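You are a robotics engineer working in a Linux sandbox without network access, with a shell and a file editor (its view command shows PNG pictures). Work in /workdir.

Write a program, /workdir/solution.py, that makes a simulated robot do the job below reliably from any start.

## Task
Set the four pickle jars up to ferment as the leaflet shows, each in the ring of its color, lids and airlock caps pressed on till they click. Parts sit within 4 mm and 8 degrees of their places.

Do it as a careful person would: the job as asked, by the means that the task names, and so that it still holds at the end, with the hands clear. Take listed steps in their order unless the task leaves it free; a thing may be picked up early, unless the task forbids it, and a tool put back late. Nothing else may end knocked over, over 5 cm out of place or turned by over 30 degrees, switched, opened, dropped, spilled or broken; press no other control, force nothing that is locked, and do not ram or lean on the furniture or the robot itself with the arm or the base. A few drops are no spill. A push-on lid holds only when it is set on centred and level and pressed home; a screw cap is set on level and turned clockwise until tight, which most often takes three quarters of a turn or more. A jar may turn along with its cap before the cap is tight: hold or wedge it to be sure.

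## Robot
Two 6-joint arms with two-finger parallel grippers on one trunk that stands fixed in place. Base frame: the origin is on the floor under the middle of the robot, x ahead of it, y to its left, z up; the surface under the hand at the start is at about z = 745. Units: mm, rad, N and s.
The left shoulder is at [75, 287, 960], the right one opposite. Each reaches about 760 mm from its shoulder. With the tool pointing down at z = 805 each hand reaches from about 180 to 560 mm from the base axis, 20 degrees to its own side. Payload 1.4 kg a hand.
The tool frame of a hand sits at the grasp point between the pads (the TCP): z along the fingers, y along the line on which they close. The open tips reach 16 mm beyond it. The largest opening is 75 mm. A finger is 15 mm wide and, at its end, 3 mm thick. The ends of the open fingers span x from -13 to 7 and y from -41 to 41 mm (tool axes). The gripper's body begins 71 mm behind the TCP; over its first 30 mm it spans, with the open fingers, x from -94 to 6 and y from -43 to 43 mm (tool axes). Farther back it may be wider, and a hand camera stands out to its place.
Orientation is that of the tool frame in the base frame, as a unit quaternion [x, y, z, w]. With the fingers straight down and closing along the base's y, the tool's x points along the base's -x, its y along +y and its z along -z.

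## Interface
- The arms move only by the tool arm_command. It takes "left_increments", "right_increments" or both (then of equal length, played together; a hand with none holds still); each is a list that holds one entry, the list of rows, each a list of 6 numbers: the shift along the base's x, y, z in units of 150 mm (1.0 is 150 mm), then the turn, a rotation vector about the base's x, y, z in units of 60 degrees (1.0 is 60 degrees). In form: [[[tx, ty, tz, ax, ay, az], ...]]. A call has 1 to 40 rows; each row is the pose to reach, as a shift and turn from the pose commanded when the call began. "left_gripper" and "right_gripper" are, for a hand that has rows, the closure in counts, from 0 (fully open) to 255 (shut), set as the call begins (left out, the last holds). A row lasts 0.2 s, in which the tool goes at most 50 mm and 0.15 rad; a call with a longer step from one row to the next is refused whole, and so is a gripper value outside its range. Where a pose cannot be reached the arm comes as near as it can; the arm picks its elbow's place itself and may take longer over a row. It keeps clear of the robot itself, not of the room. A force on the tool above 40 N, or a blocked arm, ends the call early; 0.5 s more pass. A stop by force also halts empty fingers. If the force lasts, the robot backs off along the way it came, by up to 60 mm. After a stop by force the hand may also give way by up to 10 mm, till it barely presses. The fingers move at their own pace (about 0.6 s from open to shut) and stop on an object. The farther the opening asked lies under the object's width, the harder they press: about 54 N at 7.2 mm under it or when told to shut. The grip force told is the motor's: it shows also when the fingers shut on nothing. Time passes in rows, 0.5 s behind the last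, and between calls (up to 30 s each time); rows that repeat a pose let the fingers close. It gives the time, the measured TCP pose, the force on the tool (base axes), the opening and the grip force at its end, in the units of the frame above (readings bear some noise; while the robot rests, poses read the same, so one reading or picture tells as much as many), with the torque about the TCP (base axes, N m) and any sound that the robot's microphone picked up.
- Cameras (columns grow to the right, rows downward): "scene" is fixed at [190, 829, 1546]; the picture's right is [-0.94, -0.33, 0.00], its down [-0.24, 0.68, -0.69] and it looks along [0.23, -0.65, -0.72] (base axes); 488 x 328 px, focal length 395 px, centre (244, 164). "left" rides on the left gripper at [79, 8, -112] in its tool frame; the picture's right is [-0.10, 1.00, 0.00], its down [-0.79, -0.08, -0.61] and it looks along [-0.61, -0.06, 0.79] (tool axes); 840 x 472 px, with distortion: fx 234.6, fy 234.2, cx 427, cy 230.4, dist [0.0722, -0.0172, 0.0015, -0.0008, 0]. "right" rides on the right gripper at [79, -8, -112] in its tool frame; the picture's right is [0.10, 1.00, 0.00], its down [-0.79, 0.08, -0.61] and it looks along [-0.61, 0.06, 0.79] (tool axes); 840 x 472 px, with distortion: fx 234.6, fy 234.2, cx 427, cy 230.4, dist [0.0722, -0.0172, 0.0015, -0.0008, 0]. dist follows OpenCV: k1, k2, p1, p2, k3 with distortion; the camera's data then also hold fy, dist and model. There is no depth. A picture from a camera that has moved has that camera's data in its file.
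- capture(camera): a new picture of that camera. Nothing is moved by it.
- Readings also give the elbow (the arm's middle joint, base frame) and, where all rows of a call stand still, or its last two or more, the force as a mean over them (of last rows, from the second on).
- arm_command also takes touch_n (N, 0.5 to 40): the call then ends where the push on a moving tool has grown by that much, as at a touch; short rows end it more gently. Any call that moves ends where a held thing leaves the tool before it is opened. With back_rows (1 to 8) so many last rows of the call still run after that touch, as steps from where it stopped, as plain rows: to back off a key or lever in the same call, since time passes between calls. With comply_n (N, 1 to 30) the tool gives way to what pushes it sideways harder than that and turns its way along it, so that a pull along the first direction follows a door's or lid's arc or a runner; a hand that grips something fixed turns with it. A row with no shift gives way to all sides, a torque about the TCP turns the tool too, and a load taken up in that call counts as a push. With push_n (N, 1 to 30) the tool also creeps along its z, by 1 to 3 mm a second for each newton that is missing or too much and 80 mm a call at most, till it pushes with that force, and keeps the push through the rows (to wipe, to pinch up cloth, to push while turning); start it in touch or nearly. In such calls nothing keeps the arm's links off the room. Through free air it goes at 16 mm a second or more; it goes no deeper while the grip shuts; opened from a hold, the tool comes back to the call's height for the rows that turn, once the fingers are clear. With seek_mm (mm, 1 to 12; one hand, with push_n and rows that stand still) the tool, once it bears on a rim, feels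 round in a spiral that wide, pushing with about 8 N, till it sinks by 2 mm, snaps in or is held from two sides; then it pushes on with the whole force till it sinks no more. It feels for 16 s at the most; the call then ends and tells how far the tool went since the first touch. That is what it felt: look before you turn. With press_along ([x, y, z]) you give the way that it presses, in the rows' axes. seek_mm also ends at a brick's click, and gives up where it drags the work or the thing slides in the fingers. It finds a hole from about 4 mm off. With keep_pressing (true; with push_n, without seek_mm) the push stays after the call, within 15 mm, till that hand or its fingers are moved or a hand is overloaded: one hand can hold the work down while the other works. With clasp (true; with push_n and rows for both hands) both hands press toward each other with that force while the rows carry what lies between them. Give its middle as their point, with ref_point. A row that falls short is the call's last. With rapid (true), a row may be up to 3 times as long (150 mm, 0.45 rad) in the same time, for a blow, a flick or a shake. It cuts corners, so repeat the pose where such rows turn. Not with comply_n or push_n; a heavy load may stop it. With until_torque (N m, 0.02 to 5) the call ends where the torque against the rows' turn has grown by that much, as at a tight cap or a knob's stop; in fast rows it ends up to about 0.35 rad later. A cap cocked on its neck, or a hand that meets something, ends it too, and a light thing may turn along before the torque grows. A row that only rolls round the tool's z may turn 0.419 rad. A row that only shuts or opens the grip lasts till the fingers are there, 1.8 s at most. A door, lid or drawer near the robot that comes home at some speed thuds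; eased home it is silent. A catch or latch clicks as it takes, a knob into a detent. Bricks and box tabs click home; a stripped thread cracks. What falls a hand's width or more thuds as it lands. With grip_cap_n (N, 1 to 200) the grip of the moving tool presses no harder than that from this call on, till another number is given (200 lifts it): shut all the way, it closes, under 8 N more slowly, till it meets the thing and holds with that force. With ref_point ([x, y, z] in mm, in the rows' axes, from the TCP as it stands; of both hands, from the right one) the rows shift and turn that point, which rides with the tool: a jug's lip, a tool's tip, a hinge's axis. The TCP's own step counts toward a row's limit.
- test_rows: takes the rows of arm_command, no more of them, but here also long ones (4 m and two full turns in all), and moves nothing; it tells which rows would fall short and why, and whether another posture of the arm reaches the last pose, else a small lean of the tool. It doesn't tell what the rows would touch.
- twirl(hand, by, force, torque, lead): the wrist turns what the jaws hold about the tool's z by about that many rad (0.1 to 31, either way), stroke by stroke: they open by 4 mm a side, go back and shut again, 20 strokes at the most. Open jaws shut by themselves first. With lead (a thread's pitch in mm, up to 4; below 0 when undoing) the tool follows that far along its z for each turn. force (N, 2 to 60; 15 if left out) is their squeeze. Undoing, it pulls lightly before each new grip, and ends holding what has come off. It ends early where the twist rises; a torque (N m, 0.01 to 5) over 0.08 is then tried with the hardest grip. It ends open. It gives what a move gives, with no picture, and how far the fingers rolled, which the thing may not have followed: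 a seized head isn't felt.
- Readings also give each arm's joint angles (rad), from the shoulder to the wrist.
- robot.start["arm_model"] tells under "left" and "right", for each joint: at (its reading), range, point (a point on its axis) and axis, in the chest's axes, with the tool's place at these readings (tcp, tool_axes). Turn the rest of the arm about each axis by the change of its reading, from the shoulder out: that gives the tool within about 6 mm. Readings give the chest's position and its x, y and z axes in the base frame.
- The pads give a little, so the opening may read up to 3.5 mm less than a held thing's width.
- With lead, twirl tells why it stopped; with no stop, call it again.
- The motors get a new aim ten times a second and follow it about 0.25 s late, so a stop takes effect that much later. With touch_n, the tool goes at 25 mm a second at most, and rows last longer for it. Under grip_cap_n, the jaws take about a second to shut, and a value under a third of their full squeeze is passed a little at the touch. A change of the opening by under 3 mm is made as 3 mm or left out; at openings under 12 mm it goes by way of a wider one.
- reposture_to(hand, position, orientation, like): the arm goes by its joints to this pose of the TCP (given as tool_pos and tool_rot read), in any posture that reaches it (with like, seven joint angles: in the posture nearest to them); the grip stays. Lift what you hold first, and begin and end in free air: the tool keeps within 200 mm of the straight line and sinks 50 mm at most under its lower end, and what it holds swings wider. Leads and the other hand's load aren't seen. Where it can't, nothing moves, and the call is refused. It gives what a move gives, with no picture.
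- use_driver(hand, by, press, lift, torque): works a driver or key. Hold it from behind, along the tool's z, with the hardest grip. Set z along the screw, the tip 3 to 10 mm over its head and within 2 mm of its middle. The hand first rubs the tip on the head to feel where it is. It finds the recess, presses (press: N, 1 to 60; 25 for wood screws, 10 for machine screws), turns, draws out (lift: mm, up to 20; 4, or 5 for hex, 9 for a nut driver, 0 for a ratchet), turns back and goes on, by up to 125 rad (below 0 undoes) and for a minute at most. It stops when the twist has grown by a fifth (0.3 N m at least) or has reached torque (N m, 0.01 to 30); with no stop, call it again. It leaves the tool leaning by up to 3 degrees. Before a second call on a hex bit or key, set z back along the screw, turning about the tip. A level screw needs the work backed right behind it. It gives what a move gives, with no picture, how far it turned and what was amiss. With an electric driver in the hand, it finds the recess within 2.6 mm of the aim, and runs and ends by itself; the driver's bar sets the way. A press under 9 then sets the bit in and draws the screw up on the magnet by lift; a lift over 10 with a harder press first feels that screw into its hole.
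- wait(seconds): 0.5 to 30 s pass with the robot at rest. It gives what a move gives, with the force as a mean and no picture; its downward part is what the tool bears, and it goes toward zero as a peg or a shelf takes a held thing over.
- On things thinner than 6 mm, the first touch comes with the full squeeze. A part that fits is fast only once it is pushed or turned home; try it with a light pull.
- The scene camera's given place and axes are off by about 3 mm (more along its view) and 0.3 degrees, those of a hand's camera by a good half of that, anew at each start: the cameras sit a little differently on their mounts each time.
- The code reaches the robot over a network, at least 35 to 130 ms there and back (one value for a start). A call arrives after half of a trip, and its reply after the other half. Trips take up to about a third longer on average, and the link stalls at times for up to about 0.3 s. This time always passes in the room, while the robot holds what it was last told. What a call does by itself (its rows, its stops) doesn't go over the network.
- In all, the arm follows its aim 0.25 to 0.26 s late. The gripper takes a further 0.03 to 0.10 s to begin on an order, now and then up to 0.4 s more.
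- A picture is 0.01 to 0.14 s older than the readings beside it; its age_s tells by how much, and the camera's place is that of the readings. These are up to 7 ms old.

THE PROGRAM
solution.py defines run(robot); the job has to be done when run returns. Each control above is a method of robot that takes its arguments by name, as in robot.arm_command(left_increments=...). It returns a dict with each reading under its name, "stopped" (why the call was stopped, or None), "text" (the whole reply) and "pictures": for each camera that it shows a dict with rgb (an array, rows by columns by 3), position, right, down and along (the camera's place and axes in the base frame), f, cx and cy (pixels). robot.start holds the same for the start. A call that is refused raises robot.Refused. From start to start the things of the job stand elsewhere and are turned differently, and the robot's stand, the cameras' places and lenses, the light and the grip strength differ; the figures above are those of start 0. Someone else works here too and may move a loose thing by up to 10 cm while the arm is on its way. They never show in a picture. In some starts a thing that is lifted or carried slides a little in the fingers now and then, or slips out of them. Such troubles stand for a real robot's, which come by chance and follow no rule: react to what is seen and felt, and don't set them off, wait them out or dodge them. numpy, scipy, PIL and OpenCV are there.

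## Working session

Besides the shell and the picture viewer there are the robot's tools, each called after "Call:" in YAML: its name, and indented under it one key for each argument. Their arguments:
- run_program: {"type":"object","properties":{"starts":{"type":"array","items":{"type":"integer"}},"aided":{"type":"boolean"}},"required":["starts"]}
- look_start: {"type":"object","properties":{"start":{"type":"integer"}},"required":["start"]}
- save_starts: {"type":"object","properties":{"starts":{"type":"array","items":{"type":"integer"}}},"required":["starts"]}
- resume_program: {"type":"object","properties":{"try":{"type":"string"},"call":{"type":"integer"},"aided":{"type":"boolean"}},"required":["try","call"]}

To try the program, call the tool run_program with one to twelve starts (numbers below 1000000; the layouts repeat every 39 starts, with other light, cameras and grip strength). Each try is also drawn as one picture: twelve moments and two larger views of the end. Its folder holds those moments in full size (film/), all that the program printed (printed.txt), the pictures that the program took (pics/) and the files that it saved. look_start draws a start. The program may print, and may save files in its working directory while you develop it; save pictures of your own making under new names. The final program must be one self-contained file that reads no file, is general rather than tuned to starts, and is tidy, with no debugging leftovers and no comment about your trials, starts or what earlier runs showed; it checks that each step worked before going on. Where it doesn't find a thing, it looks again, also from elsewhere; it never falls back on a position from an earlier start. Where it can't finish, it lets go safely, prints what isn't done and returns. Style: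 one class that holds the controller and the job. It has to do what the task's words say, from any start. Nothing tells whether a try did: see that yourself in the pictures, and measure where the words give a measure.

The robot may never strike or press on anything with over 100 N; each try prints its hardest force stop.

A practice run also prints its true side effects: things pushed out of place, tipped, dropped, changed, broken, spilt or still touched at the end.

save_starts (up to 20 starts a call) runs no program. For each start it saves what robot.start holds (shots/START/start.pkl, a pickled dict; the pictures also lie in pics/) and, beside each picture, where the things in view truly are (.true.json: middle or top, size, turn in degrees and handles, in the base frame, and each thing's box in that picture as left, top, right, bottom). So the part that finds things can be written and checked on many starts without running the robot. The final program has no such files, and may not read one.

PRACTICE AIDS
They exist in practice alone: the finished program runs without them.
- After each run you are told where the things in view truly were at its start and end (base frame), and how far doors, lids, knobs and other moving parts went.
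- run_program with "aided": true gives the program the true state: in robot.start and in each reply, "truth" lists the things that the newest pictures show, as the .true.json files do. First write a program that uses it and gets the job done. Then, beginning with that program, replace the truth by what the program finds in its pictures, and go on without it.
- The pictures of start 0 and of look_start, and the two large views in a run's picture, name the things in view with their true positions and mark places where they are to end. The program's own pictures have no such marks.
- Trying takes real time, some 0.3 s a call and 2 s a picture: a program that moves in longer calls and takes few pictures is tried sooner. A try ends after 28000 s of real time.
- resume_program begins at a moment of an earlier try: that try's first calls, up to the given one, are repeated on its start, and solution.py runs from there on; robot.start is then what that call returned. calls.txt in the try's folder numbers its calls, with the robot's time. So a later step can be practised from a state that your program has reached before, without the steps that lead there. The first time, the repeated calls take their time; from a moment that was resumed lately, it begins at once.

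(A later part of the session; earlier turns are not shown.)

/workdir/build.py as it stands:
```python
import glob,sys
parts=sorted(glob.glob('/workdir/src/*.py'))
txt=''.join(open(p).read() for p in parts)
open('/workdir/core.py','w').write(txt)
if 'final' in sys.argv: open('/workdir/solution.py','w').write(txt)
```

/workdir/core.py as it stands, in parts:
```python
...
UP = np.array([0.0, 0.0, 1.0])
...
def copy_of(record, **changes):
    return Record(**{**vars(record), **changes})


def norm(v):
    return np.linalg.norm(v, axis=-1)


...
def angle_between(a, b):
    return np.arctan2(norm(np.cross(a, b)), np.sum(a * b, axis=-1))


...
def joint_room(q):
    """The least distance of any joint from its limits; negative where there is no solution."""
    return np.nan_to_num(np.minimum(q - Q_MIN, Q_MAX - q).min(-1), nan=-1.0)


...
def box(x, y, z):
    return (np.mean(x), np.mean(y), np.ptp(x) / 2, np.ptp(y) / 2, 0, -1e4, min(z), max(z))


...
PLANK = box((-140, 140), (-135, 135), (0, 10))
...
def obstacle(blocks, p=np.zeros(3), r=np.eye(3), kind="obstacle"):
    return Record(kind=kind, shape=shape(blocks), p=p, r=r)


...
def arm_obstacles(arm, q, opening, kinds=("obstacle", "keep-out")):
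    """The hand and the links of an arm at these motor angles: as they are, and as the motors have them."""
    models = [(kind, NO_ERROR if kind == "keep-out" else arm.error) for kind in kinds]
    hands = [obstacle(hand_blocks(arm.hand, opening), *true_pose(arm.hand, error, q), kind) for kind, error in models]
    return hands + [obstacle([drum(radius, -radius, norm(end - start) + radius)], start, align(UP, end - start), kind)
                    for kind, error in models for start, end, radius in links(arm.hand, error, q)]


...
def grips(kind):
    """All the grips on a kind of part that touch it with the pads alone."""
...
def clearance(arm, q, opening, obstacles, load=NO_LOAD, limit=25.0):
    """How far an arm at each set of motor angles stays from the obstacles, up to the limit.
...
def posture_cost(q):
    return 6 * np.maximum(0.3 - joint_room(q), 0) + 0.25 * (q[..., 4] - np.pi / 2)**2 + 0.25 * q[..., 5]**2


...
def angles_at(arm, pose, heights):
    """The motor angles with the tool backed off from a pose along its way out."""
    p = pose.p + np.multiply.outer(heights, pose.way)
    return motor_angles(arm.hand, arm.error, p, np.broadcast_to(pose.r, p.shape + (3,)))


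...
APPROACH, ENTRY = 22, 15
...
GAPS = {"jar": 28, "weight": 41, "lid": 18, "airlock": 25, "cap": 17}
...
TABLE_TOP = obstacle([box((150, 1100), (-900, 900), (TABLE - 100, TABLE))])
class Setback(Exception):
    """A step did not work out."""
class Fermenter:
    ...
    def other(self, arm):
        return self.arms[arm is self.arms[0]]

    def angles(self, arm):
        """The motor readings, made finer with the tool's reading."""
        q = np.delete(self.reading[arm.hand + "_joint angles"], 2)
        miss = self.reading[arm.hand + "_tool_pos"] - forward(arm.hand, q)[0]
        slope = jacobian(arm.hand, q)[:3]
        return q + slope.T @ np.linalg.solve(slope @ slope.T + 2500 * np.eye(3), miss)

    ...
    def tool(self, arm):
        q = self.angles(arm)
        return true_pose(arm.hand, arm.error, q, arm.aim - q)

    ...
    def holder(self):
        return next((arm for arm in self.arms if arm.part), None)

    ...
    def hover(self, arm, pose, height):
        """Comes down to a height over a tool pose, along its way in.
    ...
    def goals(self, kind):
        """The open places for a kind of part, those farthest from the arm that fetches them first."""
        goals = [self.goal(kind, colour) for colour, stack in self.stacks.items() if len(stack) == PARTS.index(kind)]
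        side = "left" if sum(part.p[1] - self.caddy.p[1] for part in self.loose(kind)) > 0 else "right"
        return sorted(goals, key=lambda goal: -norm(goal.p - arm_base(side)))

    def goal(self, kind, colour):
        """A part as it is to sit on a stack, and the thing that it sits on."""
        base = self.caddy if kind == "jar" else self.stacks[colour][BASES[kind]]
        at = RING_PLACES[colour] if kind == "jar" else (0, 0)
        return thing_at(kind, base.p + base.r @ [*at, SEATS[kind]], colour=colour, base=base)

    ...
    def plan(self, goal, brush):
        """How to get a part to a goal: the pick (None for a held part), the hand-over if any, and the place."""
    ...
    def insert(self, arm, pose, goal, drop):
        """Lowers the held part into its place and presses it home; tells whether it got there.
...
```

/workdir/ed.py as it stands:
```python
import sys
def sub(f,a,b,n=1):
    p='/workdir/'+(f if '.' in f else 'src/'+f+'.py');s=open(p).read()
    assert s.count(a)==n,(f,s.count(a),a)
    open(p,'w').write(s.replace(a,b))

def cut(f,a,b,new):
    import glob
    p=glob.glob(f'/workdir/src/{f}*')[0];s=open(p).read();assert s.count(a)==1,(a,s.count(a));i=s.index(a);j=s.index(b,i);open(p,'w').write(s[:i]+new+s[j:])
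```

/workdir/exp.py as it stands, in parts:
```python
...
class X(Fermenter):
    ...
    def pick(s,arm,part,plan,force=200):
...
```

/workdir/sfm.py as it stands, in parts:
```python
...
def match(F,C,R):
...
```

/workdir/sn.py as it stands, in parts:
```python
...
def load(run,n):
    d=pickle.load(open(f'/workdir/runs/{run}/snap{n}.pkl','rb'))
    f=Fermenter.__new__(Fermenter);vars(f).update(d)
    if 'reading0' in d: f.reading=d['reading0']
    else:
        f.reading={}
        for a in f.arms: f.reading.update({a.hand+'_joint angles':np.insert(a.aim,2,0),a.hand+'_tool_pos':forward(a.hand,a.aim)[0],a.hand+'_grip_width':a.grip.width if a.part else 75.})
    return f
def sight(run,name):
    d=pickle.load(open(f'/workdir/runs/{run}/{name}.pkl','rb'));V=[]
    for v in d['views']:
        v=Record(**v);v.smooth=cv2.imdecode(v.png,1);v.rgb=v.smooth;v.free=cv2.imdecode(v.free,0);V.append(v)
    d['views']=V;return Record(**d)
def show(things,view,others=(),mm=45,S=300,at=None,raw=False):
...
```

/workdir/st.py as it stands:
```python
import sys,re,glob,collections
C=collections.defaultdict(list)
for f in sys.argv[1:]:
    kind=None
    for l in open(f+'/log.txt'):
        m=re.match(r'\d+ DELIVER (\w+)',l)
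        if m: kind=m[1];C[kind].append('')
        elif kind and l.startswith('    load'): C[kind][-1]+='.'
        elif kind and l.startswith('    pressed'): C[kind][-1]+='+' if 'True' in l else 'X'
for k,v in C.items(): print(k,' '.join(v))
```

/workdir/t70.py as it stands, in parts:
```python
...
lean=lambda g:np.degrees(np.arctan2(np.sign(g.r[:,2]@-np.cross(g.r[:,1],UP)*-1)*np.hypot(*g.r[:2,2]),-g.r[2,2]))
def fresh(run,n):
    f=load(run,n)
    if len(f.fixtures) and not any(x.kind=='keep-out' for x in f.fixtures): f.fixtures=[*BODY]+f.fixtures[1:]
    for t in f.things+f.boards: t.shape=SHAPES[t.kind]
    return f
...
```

```bash
cd /workdir; head -c 200 solution.py; echo; for s in 184; do echo == $s; grep -B14 -A8 '!! Setback' runs/034_start$s/log.txt | cut -c1-200; done; echo == 158; grep -B16 -A14 '!! Setback: out of' runs/034_start158/log.txt | cut -c1-190; echo == 178; grep -B8 -A9 '!! Setback' runs/034_start178/log.txt | cut -c1-190
```

```text
import sys
sys.path.insert(0,'/workdir')
import dev2
def run(robot): dev2.go(robot)

== 184
    load 665 [-0.8  1.7 -0.3] 1.6deg goal [0.2 0.9 0. ] off [-3.8 -0.9 32.8] tilt 1.4 (66, 76, 62) ? hv [-0.6 -0.2 -0.6]
    load 668 [-0.4  0.   0.4] 0.3deg goal [-0.2 -0.5  0. ] off [ 0.3  0.3 18.7] tilt 0.5 (72, 76, 59) ? hv [ 0.5 -0.3  1.2]
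      push0 z+4.7 F [10.4  5.5  2.9] xy [-0.1 -0.1] tilt 0.3
      push0 z+2.0 F [9.3 4.6 2.9] xy [-0.2  0.5] tilt 0.4
      push7 z+1.5 F [9.6 5.5 3.2] xy [0.3 0.5] tilt 0.6
      push16 z+1.3 F [4.5 2.2 0.8] xy [0.9 0.4] tilt 0.7
    EXTRA 676 {'heard': 'snap'}
      push22 z+0.3 F [8.6 5.4 2.3] xy [ 0.3 -0.2] tilt 0.8
    pressed True
    sits 681 True [66] [ 0.6 -0.6  0.2] 2.7deg
681 FETCH cap right [ 441.6 -400.2  750.9] tilt 0 lean 13 w36 h18 gap 14.0 t=1129 cpu=134
    sight 685 [-0.1  1.  -0. ] 0.2deg [76] hv [0.3 0.2 0.4]
    down miss [0.4 0.8 6.4] F [-1.7 -0.8  9.1] trim [ 2.4 -6.  -6.1 11.   4.6  3.7] [ 1  1  1 -1  1  1]
    EXTRA 690 {'stopped': 'stopped in row 1 (right hand): the force on the tool passed its limit at 43 N (the readings are from after the stop); the commanded pose is now the measured one'}
!! Setback: stopped in row 1 (right hand): the force on the tool passed its limit at 43 N (the readings are from after the stop); the commanded pose is now the measured one
690 SURVEY 
    sits 747 True [78] [-0.2 -0.1  0.3] 0.3deg
    sits 747 True [79] [ 0.3 -0.2  0.3] 0.8deg
    sits 747 True [79] [ 0.1 -0.5  0.1] 0.7deg
    sits 747 True [55] [ 0.  -0.3 -0.1] 0.8deg
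WORLD 747 n 20 caddy [403.3  28.2 744.8] [5, 5, 5, 4] c(447,-408,750;1|90/78)
747 FETCH cap right [ 446.5 -408.3  750.3] tilt 1 lean 21 w36 h19 gap 14.0 t=1225 cpu=144
    sight 751 [0.5 1.  0. ] 0.4deg [69] hv [-0.7  0.8 -0.3]
== 158
      push0 z-0.1 F [ 1.5 -1.   5.5] xy [ 0.7 -0.9] tilt 0.3
    pressed True
    sits 353 True [48] [ 1.5 -0.6  0.3] 0.6deg
353 FETCH weight left [478.  232.7 768.2] tilt 0 lean 13 w16 h33 gap 14.0 t=648 cpu=148
    sight 357 [-0.1 -0.2 -0. ] 0.2deg [61] hv [ 0.1  0.6 -1.6]
    down miss [ 0.4 -0.2  0.1] F [0.3 0.4 3.3] trim [ 2.8 -7.9 -2.1 -0.7  0.5  7.6] [ 1  1  1 -1  1  1]
    lift 362 [0. 0. 0.] 0.0deg [66] 66 1
    width 14.2 grip [ 0.4 -0.   0. ]
362 DELIVER weight purple left lean 13 drop 0 gap 3.9
    load 368 [0.  0.2 0.5] 1.2deg goal [ 0.3 -0.2  0. ] off [-2.4  1.8 56.9] tilt 0.5 (65, 49, 62) ERR [-0.5 -0.3  1.9] hv [ 0.1  0.6 -1.6]
    load 371 [-0.6  0.5  0.8] 0.9deg goal [-1.1  0.8  0. ] off [ 0.  -1.6 41.4] tilt 1.0 (62, 57, 61) ERR [-0.1 -0.4  2.4] hv [-0.5 -1.  -0.4]
    load 374 [-0.1 -0.1 -0.2] 1.4deg goal [-0.1  0.1  0. ] off [-0.1 -0.4 40.7] tilt 1.5 (64, 58, 59) ERR [-0.2 -0.   1.7] hv [-0.2  0.3 -0. ]
      push0 z+42.4 F [ 7.3 -4.8  2.5] xy [ 2.  -2.2] tilt 1.8
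      push2 z+39.0 F [ 1.2  0.5 -0.7] xy [ 0.5 -1.4] tilt 1.3
    pressed False
    load 383 [ 0.  -0.5 -0.9] 0.1deg goal [ 2.2 -1.2  0. ] off [-1.7  1.4 47.6] tilt 0.7 (60, 52, 58) ERR [ 0.1 -0.6  1.6] hv [-0.2  0.3 -0. ]
!! Setback: out of reach
383 SURVEY 
    sits 424 True [56] [ 0.6 -0.2  0.4] 1.1deg
    sits 424 True [35] [-1.  -0.1  0.5] 0.3deg
    sits 424 True [57] [-0.4 -0.3  0.8] 1.2deg
    sits 424 True [46] [ 1.1 -0.8  0.8] 0.9deg
WORLD 424 n 20 caddy [499.1 -57.6 744.3] [2, 2, 1, 2] l(484,-215,768;0|74/77) l(481,-339,768;0|71/76) l(562,-337,767;0|69/75) l(566,-259,768;0|69/74) c(411,-285,761;0|94/80) c(341,-289,761;0
424 PUT DOWN
    down miss [0.9 0.3 2.8] F [1.9 0.8 8.2] trim [ 2.2 -7.3 -4.7  0.8  0.3  3.6] [ 1  1  1 -1  1  1]
!! Setback: the weight has to be taken anew
431 SURVEY 
    sits 507 True [50] [ 0.8 -0.1  0.5] 1.0deg
    sits 507 True [35] [-1.   0.1  0.5] 1.3deg
    sits 507 True [51] [-0.5 -0.4  1.2] 1.1deg
    sits 507 True [45] [ 1.4 -0.9  0.8] 0.3deg
== 178
      push8 z-0.4 F [-1.9 -0.4  6.5] xy [0.2 0.9] tilt 0.2
      push16 z-0.4 F [-0.6 -1.4  6.4] xy [0.3 0.9] tilt 0.2
    pressed True
    sits 611 True [54] [ 0.9 -0.3 -0.5] 1.7deg
611 FETCH airlock right [ 634.6 -568.2  759.6] tilt 90 lean 120 w9 h3 gap 11.4 t=989 cpu=113
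    sight 615 [ 1.6  0.9 -0.1] 1.0deg [57] hv [ 0.   1.3 -3.2]
    sight 617 [ 0.4 -0.2 -0.2] 0.5deg [61] hv [0.1 0.1 1.1]
    down miss [ 4.4 -2.6 14.2] F [-15.8   4.8   5.6] trim [ 1.9 -4.9 -4.  -2.7  2.5 -0.2] [ 1  1 -1 -1  1  1]
!! Setback: the fingers have missed the airlock
625 SURVEY 
    sits 682 True [61] [ 0.7 -0.1  0.2] 1.2deg
    sits 682 True [59] [ 0.6  0.2 -0.1] 0.3deg
    sits 682 True [80] [ 0.6 -0.2  0. ] 0.5deg
    sits 682 True [81] [-0.5 -0.2 -0.2] 0.2deg
WORLD 682 n 20 caddy [539.  -37.3 744.3] [4, 4, 3, 3] c(449,-351,761;0|94/85) c(413,-239,761;0|96/85) c(452,-289,761;0|94/85) c(541,-526,751;2|94/80) a(575,-507,759;90|78/59) a(650,-566,759;
682 FETCH airlock right [ 649.6 -565.6  758.7] tilt 90 lean 135 w30 h22 gap 14.0 t=1095 cpu=126
    sight 686 [0.  1.5 0. ] 1.4deg [55] hv [ 0.4 -0.8  0.2]
    sight 688 [0.1 0.1 0. ] 0.5deg [56] hv [ 2.4 -0.9  3.7]
```

```bash
cd /workdir && for r in runs/034_*; do echo -n "$r "; python3 st.py $r | tr '\n' '|'; echo; done; for s in 160 163 176 194; do grep -B2 '!! Setback' runs/034_start$s/log.txt | cut -c1-150; done
```

```text
runs/034_start158 jar ....X..+ .....+ .....+ ....+|weight ...+ ....X..+ ....X..+ ...X. ..+|lid ..+ ..+ ...+ ..+|airlock ...+ ..+ ...+ ..+|cap ...+ ...+ ...+ ..+|
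runs/034_start159 jar ......+ ....+ ..+ ...+|weight ..+ .....+ ..+ .....+|lid ...+ ....+ .....+ ...+|airlock ...+ ..+ ...+ ...+|cap ...+ ..+ ...+ ..+|
runs/034_start160 jar ......+ ....+ ...+ ....+|weight ...+ ..+ ..+ ...+|lid ..+ ...+ ...+ ...+|airlock ...+ ...+ ...+ ....+|cap ...+ ..+ ..+ ....+|
runs/034_start163 jar ....+ ....+ ...+ ....X..+|weight ....+ ...+ ...+ ...X..+|lid ...+ ....+ ..+ ...+|airlock ..+ ..+ ....+ .. ...+|cap ...+ ..+ ...+ ..+|
runs/034_start176 jar ......X..+ ......+ ...+ ....+|weight ...+ ....+ ..X..+ ..+|lid ..+ ....+ ..+ ....+|airlock ..+ ...X..+ ...+ ..+|cap ...+ ...+ ...+ ..+|
runs/034_start178 jar .....+ .....X..+ ....+ ....+|weight ....+ ....+ ..+ ....X..+|lid ....+ ...X....+ ..+ ..+|airlock ...+ ..+ ..+ ....+|cap .....X..+ ..+ ..+ ...+|
runs/034_start184 jar ...+ ...+ ....+ ..+|weight ..+ ...+ ..+ ....+|lid ..+ ......+ ..+ ..+|airlock .....+ ..+ ..+ ....+|cap ..+ ..+ ..+ ...+|
runs/034_start194 jar .....+ ...+ .....X..X..+ ...+|weight ...+ ...+ ...+ ....+|lid ..+ ..+ .....+ ..+|airlock ..+ ....+ ...+ ....+|cap ..X..+ ...+ ..+ ..+|
180 FETCH jar left [343.5  97.4 804.5] tilt 0 lean 13 w60 h60 gap 14.0 t=299 cpu=65
    sight 184 [0.1 0.2 0.2] 0.2deg [64] hv [ 2.9 -2.4  1.8]
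!! Setback: the weight does not show where it was
--
656 FETCH airlock right [ 448.5 -644.8  756.9] tilt 91 lean 80 w30 h42 gap 14.0 t=1043 cpu=125
    sight 660 [0. 0. 0.] 0.0deg [41] hv [-0.7  1.4 -2.2]
!! Setback: the airlock does not show where it was
558 FETCH airlock right [ 513.6 -350.   772.3] tilt 62 lean 37 w30 h44 gap 12.8 t=928 cpu=133
    sight 562 [0. 0. 0.] 0.0deg [24] hv [-0.4  0.8 -2. ]
!! Setback: the airlock does not show where it was
205 FETCH jar left [432.8 254.8 804.3] tilt 0 lean 13 w60 h60 gap 14.0 t=341 cpu=70
    sight 209 [0.6 0.1 0.2] 0.6deg [65] hv [0.4 0.5 1.9]
!! Setback: the weight does not show where it was
639 FETCH cap right [ 410.3 -321.2  760.7] tilt 0 lean 37 w36 h16 gap 14.0 t=1044 cpu=122
    sight 643 [0. 0. 0.] 0.0deg [2] hv [-0.3  0.8  0.1]
!! Setback: the cap does not show where it was
```

```bash
cd /workdir && export OMP_NUM_THREADS=1 && cat > t73.py <<'E'
from sn import *
rows=[]
for run,n in (('034_start184',685),('034_start178',617),('034_start158',374)):
    d=sight(run,f'sight{n}');part=d.focus[0];ims=[]
    for v in (d.views*2)[:2]: ims+=[show([part],v,mm=60,S=380),show([part],v,mm=170,S=380,raw=True)]
    rows.append(np.hstack(ims))
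cv2.imwrite('v/a.png',np.vstack(rows))
f=load('034_start158',362);a=f.holder();plan=f.plan(f.goal('weight','purple'),False);pl=plan.place
q=angles_at(a,pl,np.array([0,20,41,63,72,85]));print(q,joint_room(q),pl.gap,pl.r)
for t in f.things+f.fixtures:
    c=clearance(a,q,26,[t])
    if c.min()<20: print(t.kind,t.p,c)
E
python3 t73.py; sed -n 372,384p runs/034_start158/calls.txt | cut -c1-200
```

```text
[[0.65 0.92 0.94 1.1  1.57 0.02]
 [0.65 0.92 0.87 1.18 1.57 0.02]
 [0.65 0.93 0.76 1.27 1.57 0.02]
 [0.65 0.97 0.61 1.39 1.57 0.02]
 [0.65 0.99 0.52 1.45 1.57 0.02]
 [ nan  nan  nan  nan  nan  nan]] [ 0.44  0.36  0.27  0.15  0.07 -1.  ] 3.929260102479346 [[-0.75  0.64  0.18]
 [ 0.62  0.77 -0.14]
 [-0.23  0.   -0.97]]
372 683.1 s arm_command
373 683.3 s capture
374 683.5 s capture
375 686.5 s arm_command
376 686.7 s test_rows
377 688.7 s arm_command
378 688.9 s test_rows
379 690.7 s arm_command
380 692.3 s test_rows
381 696.1 s arm_command
382 696.3 s capture
383 696.4 s capture
384 696.8 s test_rows
```

View /workdir/v/a.png

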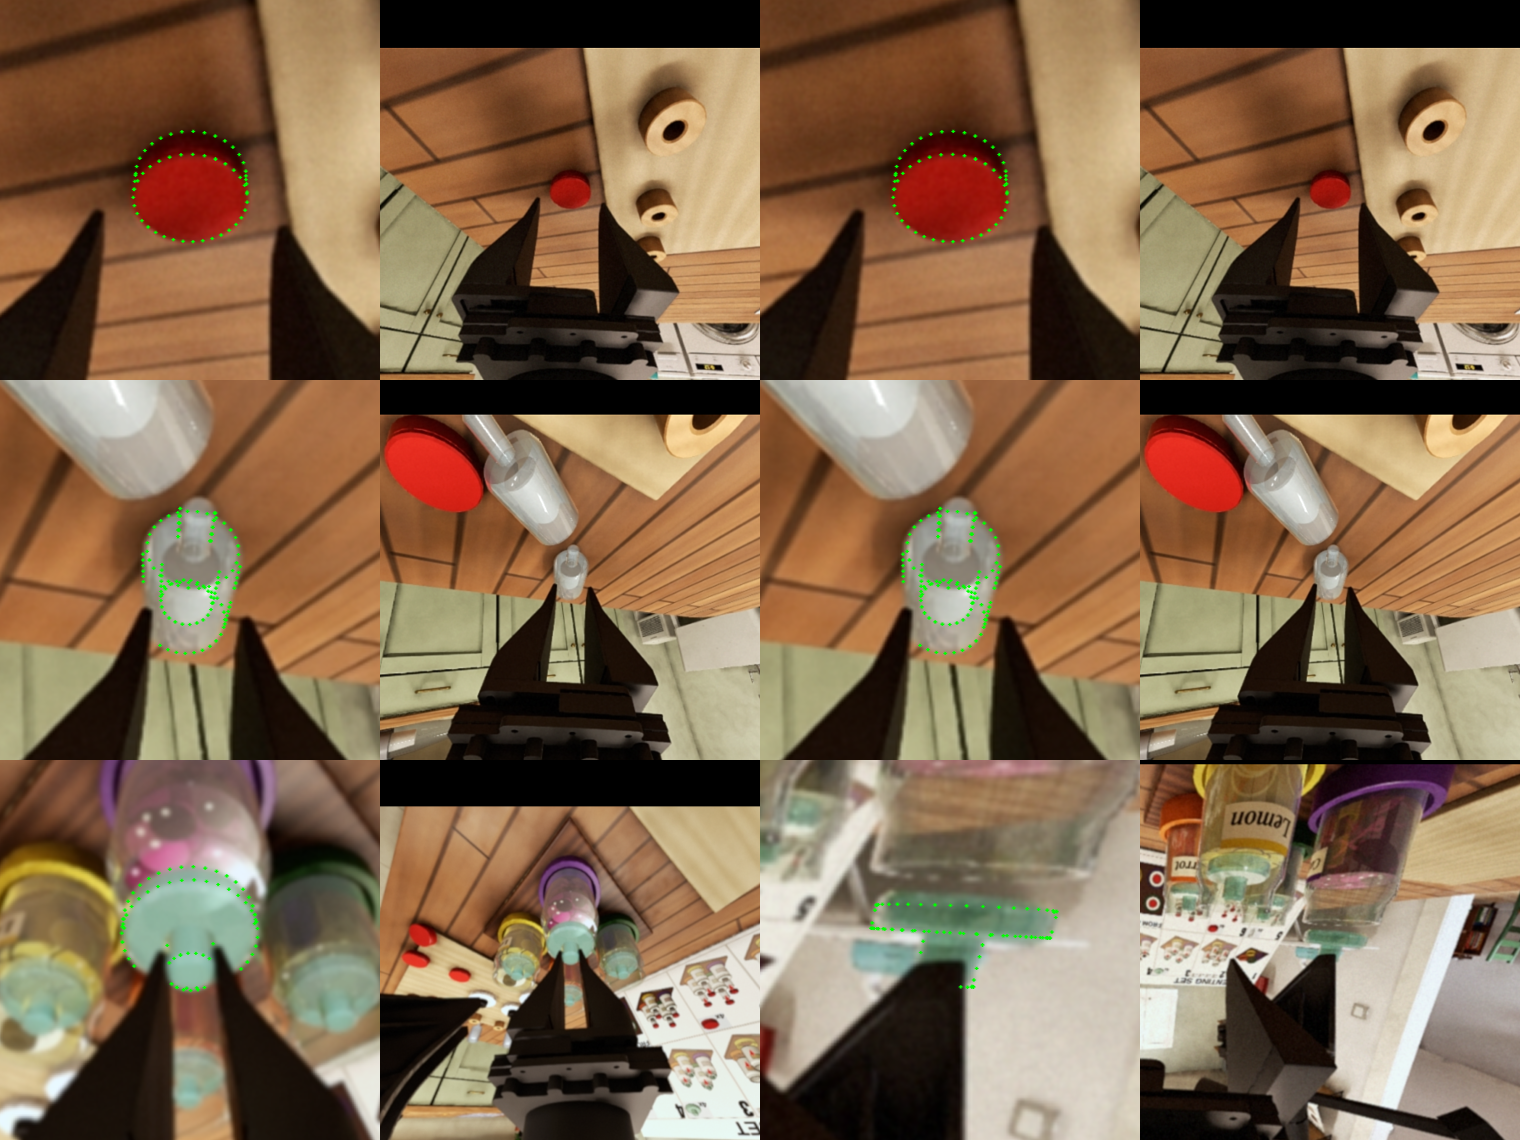

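```bash
cd /workdir && export OMP_NUM_THREADS=1 && awk '/FETCH weight/{n++} n>=2&&n<=3' runs/034_start158/log.txt | grep -v "^    \(sight\|lift\|width\)" | cut -c1-175 | head -40; echo; grep -h -B3 "pressed False" runs/033_*/log.txt runs/034_*/log.txt | grep "push0" | awk '{print $2}' | tr '\n' ' '; cat > t74.py <<'E'
from sn import *
d=sight('034_start158','sight374');v=d.views[0];print(v.hand,v.q,v.lag*1000)
f=load('034_start158',362);a=f.holder();print(a.trim*1000,a.sense, a.error[:6])
f=load('034_start158',383);a=f.holder();print(a.trim*1000,a.sense,f.angles(a),(a.aim-f.angles(a))*1000)
for n in (368,371,374,383):
    d=sight('034_start158',f'sight{n}');v=d.views[0];print(n,v.q,v.lag*1000,d.focus[0].p)
    o=f.other(a);print('   gap to other arm',clearance(a,v.q[None],14,arm_obstacles(o,d.views[1].q,75,['obstacle']),limit=60.))
E
python3 t74.py
```

```text
263 FETCH weight right [382.8 184.4 768.6] tilt 0 lean 29 w16 h32 gap 14.0 t=504 cpu=135
    down miss [-0.7  0.2 -0.1] F [ 1.  -0.4  2.5] trim [ 3.1 -7.2  2.5 -1.8  0.8  0.5] [ 1  1  1 -1  1  1]
274 DELIVER weight green right lean 29 drop 0 gap 2.5
    load 280 [-0.4 -0.7  0.3] 1.9deg goal [-0.4  0.7  0. ] off [-0.9 -4.3 56.6] tilt 2.1 (60, 51, 53) ERR [-0.4 -0.5  1.6] hv [ 0.7 -0.4 -0.1]
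    load 283 [ 1.6  0.9 -1. ] 1.4deg goal [0.1 1.8 0. ] off [ 1.2 -0.6 42.1] tilt 1.4 (60, 47, 51) ERR [-0.1 -0.7  0.1] hv [-0.6  0.2  2.1]
    load 286 [-0.   0.9  0.1] 0.5deg goal [-0.8 -0.1  0. ] off [ 1.3  1.1 42.2] tilt 0.5 (60, 49, 51) ERR [1.4 0.2 1.2] hv [0.5 0.2 1.1]
    load 289 [ 0.4  0.1 -0.7] 1.4deg goal [0.6 0.7 0. ] off [-0.1 -0.2 38.1] tilt 1.3 (62, 45, 52) ERR [ 0.6 -0.4  0.1] hv [-0.1  0.2 -2.2]
      push0 z+45.4 F [8.  3.5 2.6] xy [2.8 2.4] tilt 2.3
      push2 z+35.5 F [-1.7 -2.5 -1.6] xy [-1.8 -0.9] tilt 0.6
    pressed False
    load 298 [-0.6 -0.1  0.7] 1.2deg goal [ 0.2 -1.4  0. ] off [-3.5 -1.2 57. ] tilt 1.7 (62, 54, 49) ERR [0.6 1.2 1. ] hv [-0.1  0.2 -2.2]
    load 301 [-0.1 -0.4 -0. ] 1.0deg goal [-0.7  0.5  0. ] off [ 1.1 -0.9 40.2] tilt 1.2 (59, 56, 51) ERR [1.2 0.4 0.2] hv [-0.2  0.  -0.8]
      push0 z+26.7 F [13.   6.3 -0.1] xy [ 0.5 -0.2] tilt 0.8
      push0 z+3.0 F [12.2  7.3  0.7] xy [1.5 0.9] tilt 0.9
    pressed True
    sits 308 True [58] [ 0.8  0.6 -0.1] 1.0deg
308 FETCH weight left [362.6 304.3 768.5] tilt 0 lean 29 w16 h32 gap 14.0 t=575 cpu=141
    down miss [ 0.7 -0.2 -0.1] F [0.5 2.1 4.1] trim [-0.5 -5.9 -3.6 -0.8 -2.5  2.3] [ 1  1  1 -1  1  1]
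319 DELIVER weight yellow left lean 29 drop 0 gap 3.2
    load 327 [-0.4  1.1  0.8] 1.3deg goal [ 1.  -0.5  0. ] off [-3.5  1.4 56.5] tilt 0.9 (58, 49, 55) ERR [-1.7  0.4  2.5] hv [ 0.  -0.4 -0.4]
    load 330 [0.3 0.  0.4] 1.6deg goal [-0.4  0.7  0. ] off [ 1.1  0.6 43.2] tilt 1.4 (57, 53, 55) ERR [-1.7  0.3  2.2] hv [0.4 0.9 1.8]
    load 333 [-0.   0.4 -0.2] 0.6deg goal [0.1 0.2 0. ] off [ 1.2  0.2 43.3] tilt 0.6 (53, 52, 53) ERR [-1.7  1.2  2.3] hv [1.4 0.1 2.5]
    load 336 [-0.4 -0.1  0.4] 1.9deg goal [-0.3 -0.3  0. ] off [ 0.5 -1.  42.4] tilt 2.2 (55, 54, 54) ERR [-1.7  1.4  2.4] hv [ 0.4 -0.6  1. ]
      push0 z+51.6 F [ 5.6 -2.7  2.1] xy [ 2.3 -3.9] tilt 2.7
    pressed False
    load 343 [ 0.6 -1.  -0.8] 1.4deg goal [1.  0.3 0. ] off [ 2.  -3.7 59.8] tilt 1.8 (59, 55, 58) ERR [-1.4 -0.6  1.8] hv [ 0.4 -0.6  1. ]
    load 346 [ 0.1 -0.2 -0.8] 1.1deg goal [-1.4 -0.2  0. ] off [ 1.5 -0.2 41.6] tilt 0.9 (57, 58, 60) ERR [-0.4 -0.3  0.5] hv [-0.2 -0.6  1.3]
      push0 z+29.3 F [10.2 -8.7  0.9] xy [ 1.5 -0.7] tilt 0.4
      push0 z-0.1 F [ 1.5 -1.   5.5] xy [ 0.7 -0.9] tilt 0.3
    pressed True
    sits 353 True [48] [ 1.5 -0.6  0.3] 0.6deg

z+15.6 z+16.4 z+15.7 z+16.0 z+14.9 z+15.9 z+15.5 z+15.6 z+14.4 z+15.1 z+9.5 z+9.6 z+9.3 z+7.4 z+16.0 z+15.3 z+16.4 z+15.6 z+10.0 z+8.2 z+14.6 z+15.9 z+15.0 z+14.8 z+13.6 z+9.5 z+15.3 z+10.7 z+15.7 z+15.1 z+45.4 z+51.6 z+42.4 z+16.5 z+15.6 z+33.4 z+15.4 z+14.6 z+33.3 z+15.6 z+15.5 z+16.5 z+32.7 z+8.0 z+9.0 z+15.1 z+14.4 z+16.4 z+15.8 z+14.4 left [0.65 1.   0.64 1.35 1.57 0.02] [  8.79 -31.86  -1.17  -6.85  14.21  15.53]
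[[ 0.   -1.5  -4.   -0.69 -1.   -4.  ]
 [ 2.82 -7.87 -2.15  4.    0.53  7.62]] [ 1.  1.  1. -1.  1.  1.] [ 0.01  0.01 -0.   -0.05 -0.02 -0.05]
[[  0.     3.69  -4.     6.85  -1.    -4.  ]
 [  1.7   -7.87 -13.12   4.     0.69   4.34]] [1 1 1 1 1 1] [0.66 1.05 0.5  1.45 1.58 0.02] [  0.68  21.87 -18.04  15.09  -2.65   1.5 ]
368 [0.66 0.97 0.63 1.38 1.57 0.02] [  6.14  28.73 -36.07  21.87  -5.35 -13.33] [448.51  -6.31 883.34]
   gap to other arm [44.19]
371 [0.65 0.97 0.69 1.32 1.56 0.02] [  6.95 -33.91   2.33  -8.05  10.9   15.58] [449.93  -8.87 867.88]
   gap to other arm [42.33]
374 [0.65 1.   0.64 1.35 1.57 0.02] [  8.79 -31.86  -1.17  -6.85  14.21  15.53] [449.66  -7.54 867.18]
   gap to other arm [43.08]
383 [0.66 1.05 0.5  1.45 1.58 0.02] [  0.68  21.87 -18.04  15.09  -2.65   1.5 ] [450.24  -6.93 874.09]
   gap to other arm [42.61]
```

```bash
cd /workdir && export OMP_NUM_THREADS=1 && cp -r src /tmp/src_034 && cat > /tmp/e.py <<'E'
from ed import sub, cut
sub('60_plan','cost = posture_cost(q[0]) + 5','cost = posture_cost(q).max(0) + 5')
sub('70_control','''        q, here = angles_at(arm, pose, height + APPROACH * left), self.angles(arm)
''','''        q, here = angles_at(arm, pose, height + APPROACH * left), self.angles(arm)
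        reached = joint_room(q) > 0.02
        if not reached[-1]:
            raise Setback("out of reach")
        q, left = q[reached], left[reached]
''')
sub('70_control','''        """Goes on down from a hover."""
        q = angles_at(arm, pose, stop + (top - stop) * np.linspace(1, 0, 7 + int((top - stop) / 4))**1.3)
''','''        """Goes on down from a hover; from where the joints are, if that is well off the way."""
        left = np.linspace(1, 0, 7 + int((top - stop) / 4))**1.3
        q, here = angles_at(arm, pose, stop + (top - stop) * left), self.angles(arm)
        if np.abs(here - q[0]).max() > 0.025:
            q += np.outer(left, here - q[0])
''')
sub('85_act','''        for _ in range(3):
            if (self.tool(arm)[0] - pose.p) @ pose.way > 1.5:
''','''        for most in (7, 4, 3):
            if 1.5 < (self.tool(arm)[0] - pose.p) @ pose.way < most:
''')
sub('85_act','''        hovering, aside = False, np.zeros(3)
''','''        hovered, aside = None, np.zeros(3)
''')
sub('85_act','''            lined_up = norm((part.p - goal.p - aside)[:2]) < min(0.6 + 0.2 * attempt, 2) and part.r[2, 2] > 0.999
            if not (hovering and lined_up):
                self.hover(arm, pose, gap)
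                hovering = True
            elif self.insert(arm, pose, goal, place.drop):
''','''            lined_up = (norm((part.p - goal.p - aside)[:2]) < min(0.6 + 0.2 * attempt, 2)
                        and angle_between(part.r[:, 2], UP) < min(0.022 + 0.005 * attempt, 0.045))
            if not (hovered and lined_up):
                self.hover(arm, pose, gap)
                hovered = pose
            elif self.insert(arm, turned_like(hovered, pose, arm.grip), goal, place.drop):
''')
sub('85_act','hovering, aside = False, self.random','hovered, aside = None, self.random')
sub('60_plan','''def load_of(part, grip):''','''def turned_like(other, pose, grip):
    """A tool pose with the rotation of another, turned about the foot of the part that it grips."""
    return copy_of(other, p=pose.p + (other.r - pose.r) @ grip.r.T @ grip.p)


def load_of(part, grip):''')
sub('75_look','[obstacle([PLANK], board.p, board.r) for board in self.boards]','[obstacle([WIDER_PLANK], board.p, board.r) for board in self.boards]')
sub('30_shapes','''PLANK = box((-140, 140), (-135, 135), (0, 10))
''','''PLANK, WIDER_PLANK = (box((-140 - more, 140 + more), (-135 - more, 135 + more), (0, 10)) for more in (0, 2.5))
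''')
E
PYTHONPATH=. python3 /tmp/e.py && python3 build.py && awk 'length>120' core.py; cat > t75.py <<'E'
# plans at every pick (all kinds) with the present planner; flags changes in feasibility
from t70 import *
runs={}
for r in sorted(glob.glob('runs/02[789]_start*')+glob.glob('runs/03?_start*')):
    if glob.glob(r+'/snap*.pkl') and 'FETCH cap' in open(r+'/log.txt').read(): runs[int(r.split('start')[1])%39]=r[5:]
for lay,run in sorted(runs.items())[int(sys.argv[1])::2]:
    out=[];t0=time.time()
    for l in open(f'runs/{run}/log.txt'):
        m=re.match(r'(\d+) (FETCH) (\w+) (\w+).*tilt (\d+) lean (-?\d+)',l)
        if not m: continue
        try: f=fresh(run,m[1])
        except Exception as e: continue
        f.grounds=[TABLE_TOP]+[obstacle([WIDER_PLANK],b.p,b.r) for b in f.boards];f.setbacks=0
        plans=((k,brush,f.plan(goal,brush)) for brush in (False,True) for k,goal in enumerate(f.goals(m[3])))
        k,brush,plan=next((p for p in plans if p[2]),(0,0,None))
        if not plan: out.append(m[3][0]+'NONE@'+m[1]);continue
        new=round(lean(plan.pick.grip));pl=plan.place
        el=angles_at(pl.arm,pl,GAPS[m[3]]-pl.drop)[2]
        s=(f'{m[6]}>{new}' if abs(new-int(m[6]))>9 else '')+('M' if plan.meeting else '')+('k%d'%k if k else '')+('B' if brush else '')+('d%d'%pl.drop if pl.drop else '')+('e%.2f'%el if el<0.8 else '')
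        if s: out.append(m[3][0]+s)
    print(lay,run,' '.join(out),flush=True)
E
(timeout 570 python3 t75.py 0 > /tmp/d0.txt 2>&1 &) ; timeout 570 python3 t75.py 1 > /tmp/d1.txt 2>&1; sleep 5; cat /tmp/d0.txt /tmp/d1.txt | sort -n | cut -c1-150
```

```text
0 028_start39 
1 028_start40 
2 034_start158 wd7
3 034_start159 
4 034_start160 
5 028_start44 c13>29
6 029_start45 aM
7 034_start163 wd14 wd7 wd7 a70>53
8 029_start47 j29>13 wM
9 030_start48 wd7
11 030_start50 wd7 wd7 a120>135M c29>53
12 030_start51 
14 033_start131 wd7 aM
15 030_start54 aM
16 030_start55 
17 030_start56 a-60>-45
18 027_start57 
19 030_start58 
20 034_start176 wd7
21 033_start60 c-30>29
22 034_start178 wd7 wd7 wd7 aM aM aM
23 033_start101 wd7
25 032_start64 
26 033_start104 wd7
27 027_start66 aM
28 034_start184 wd14
30 030_start69 w5>45d14
31 032_start70 wd14
32 033_start110 
33 033_start111 wd14 wd14 wd14
34 033_start73 wd14
35 032_start74 
36 032_start75 wd7 a135>120M
37 033_start76 
38 034_start194 wd7
```

```bash
cd /workdir && grep -h "DELIVER weight" runs/03?_*/log.txt | awk '{print $9}' | sort | uniq -c; grep -l "drop 14" runs/03?_*/log.txt | tr '\n' ' '
```

```text
     86 0
     11 14
     32 7
runs/030_start48/log.txt runs/030_start50/log.txt runs/032_start70/log.txt runs/032_start73/log.txt runs/032_start75/log.txt runs/033_start111/log.txt runs/033_start73/log.txt runs/034_start163/log.txt runs/034_start184/log.txt runs/034_start194/log.txt 
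```

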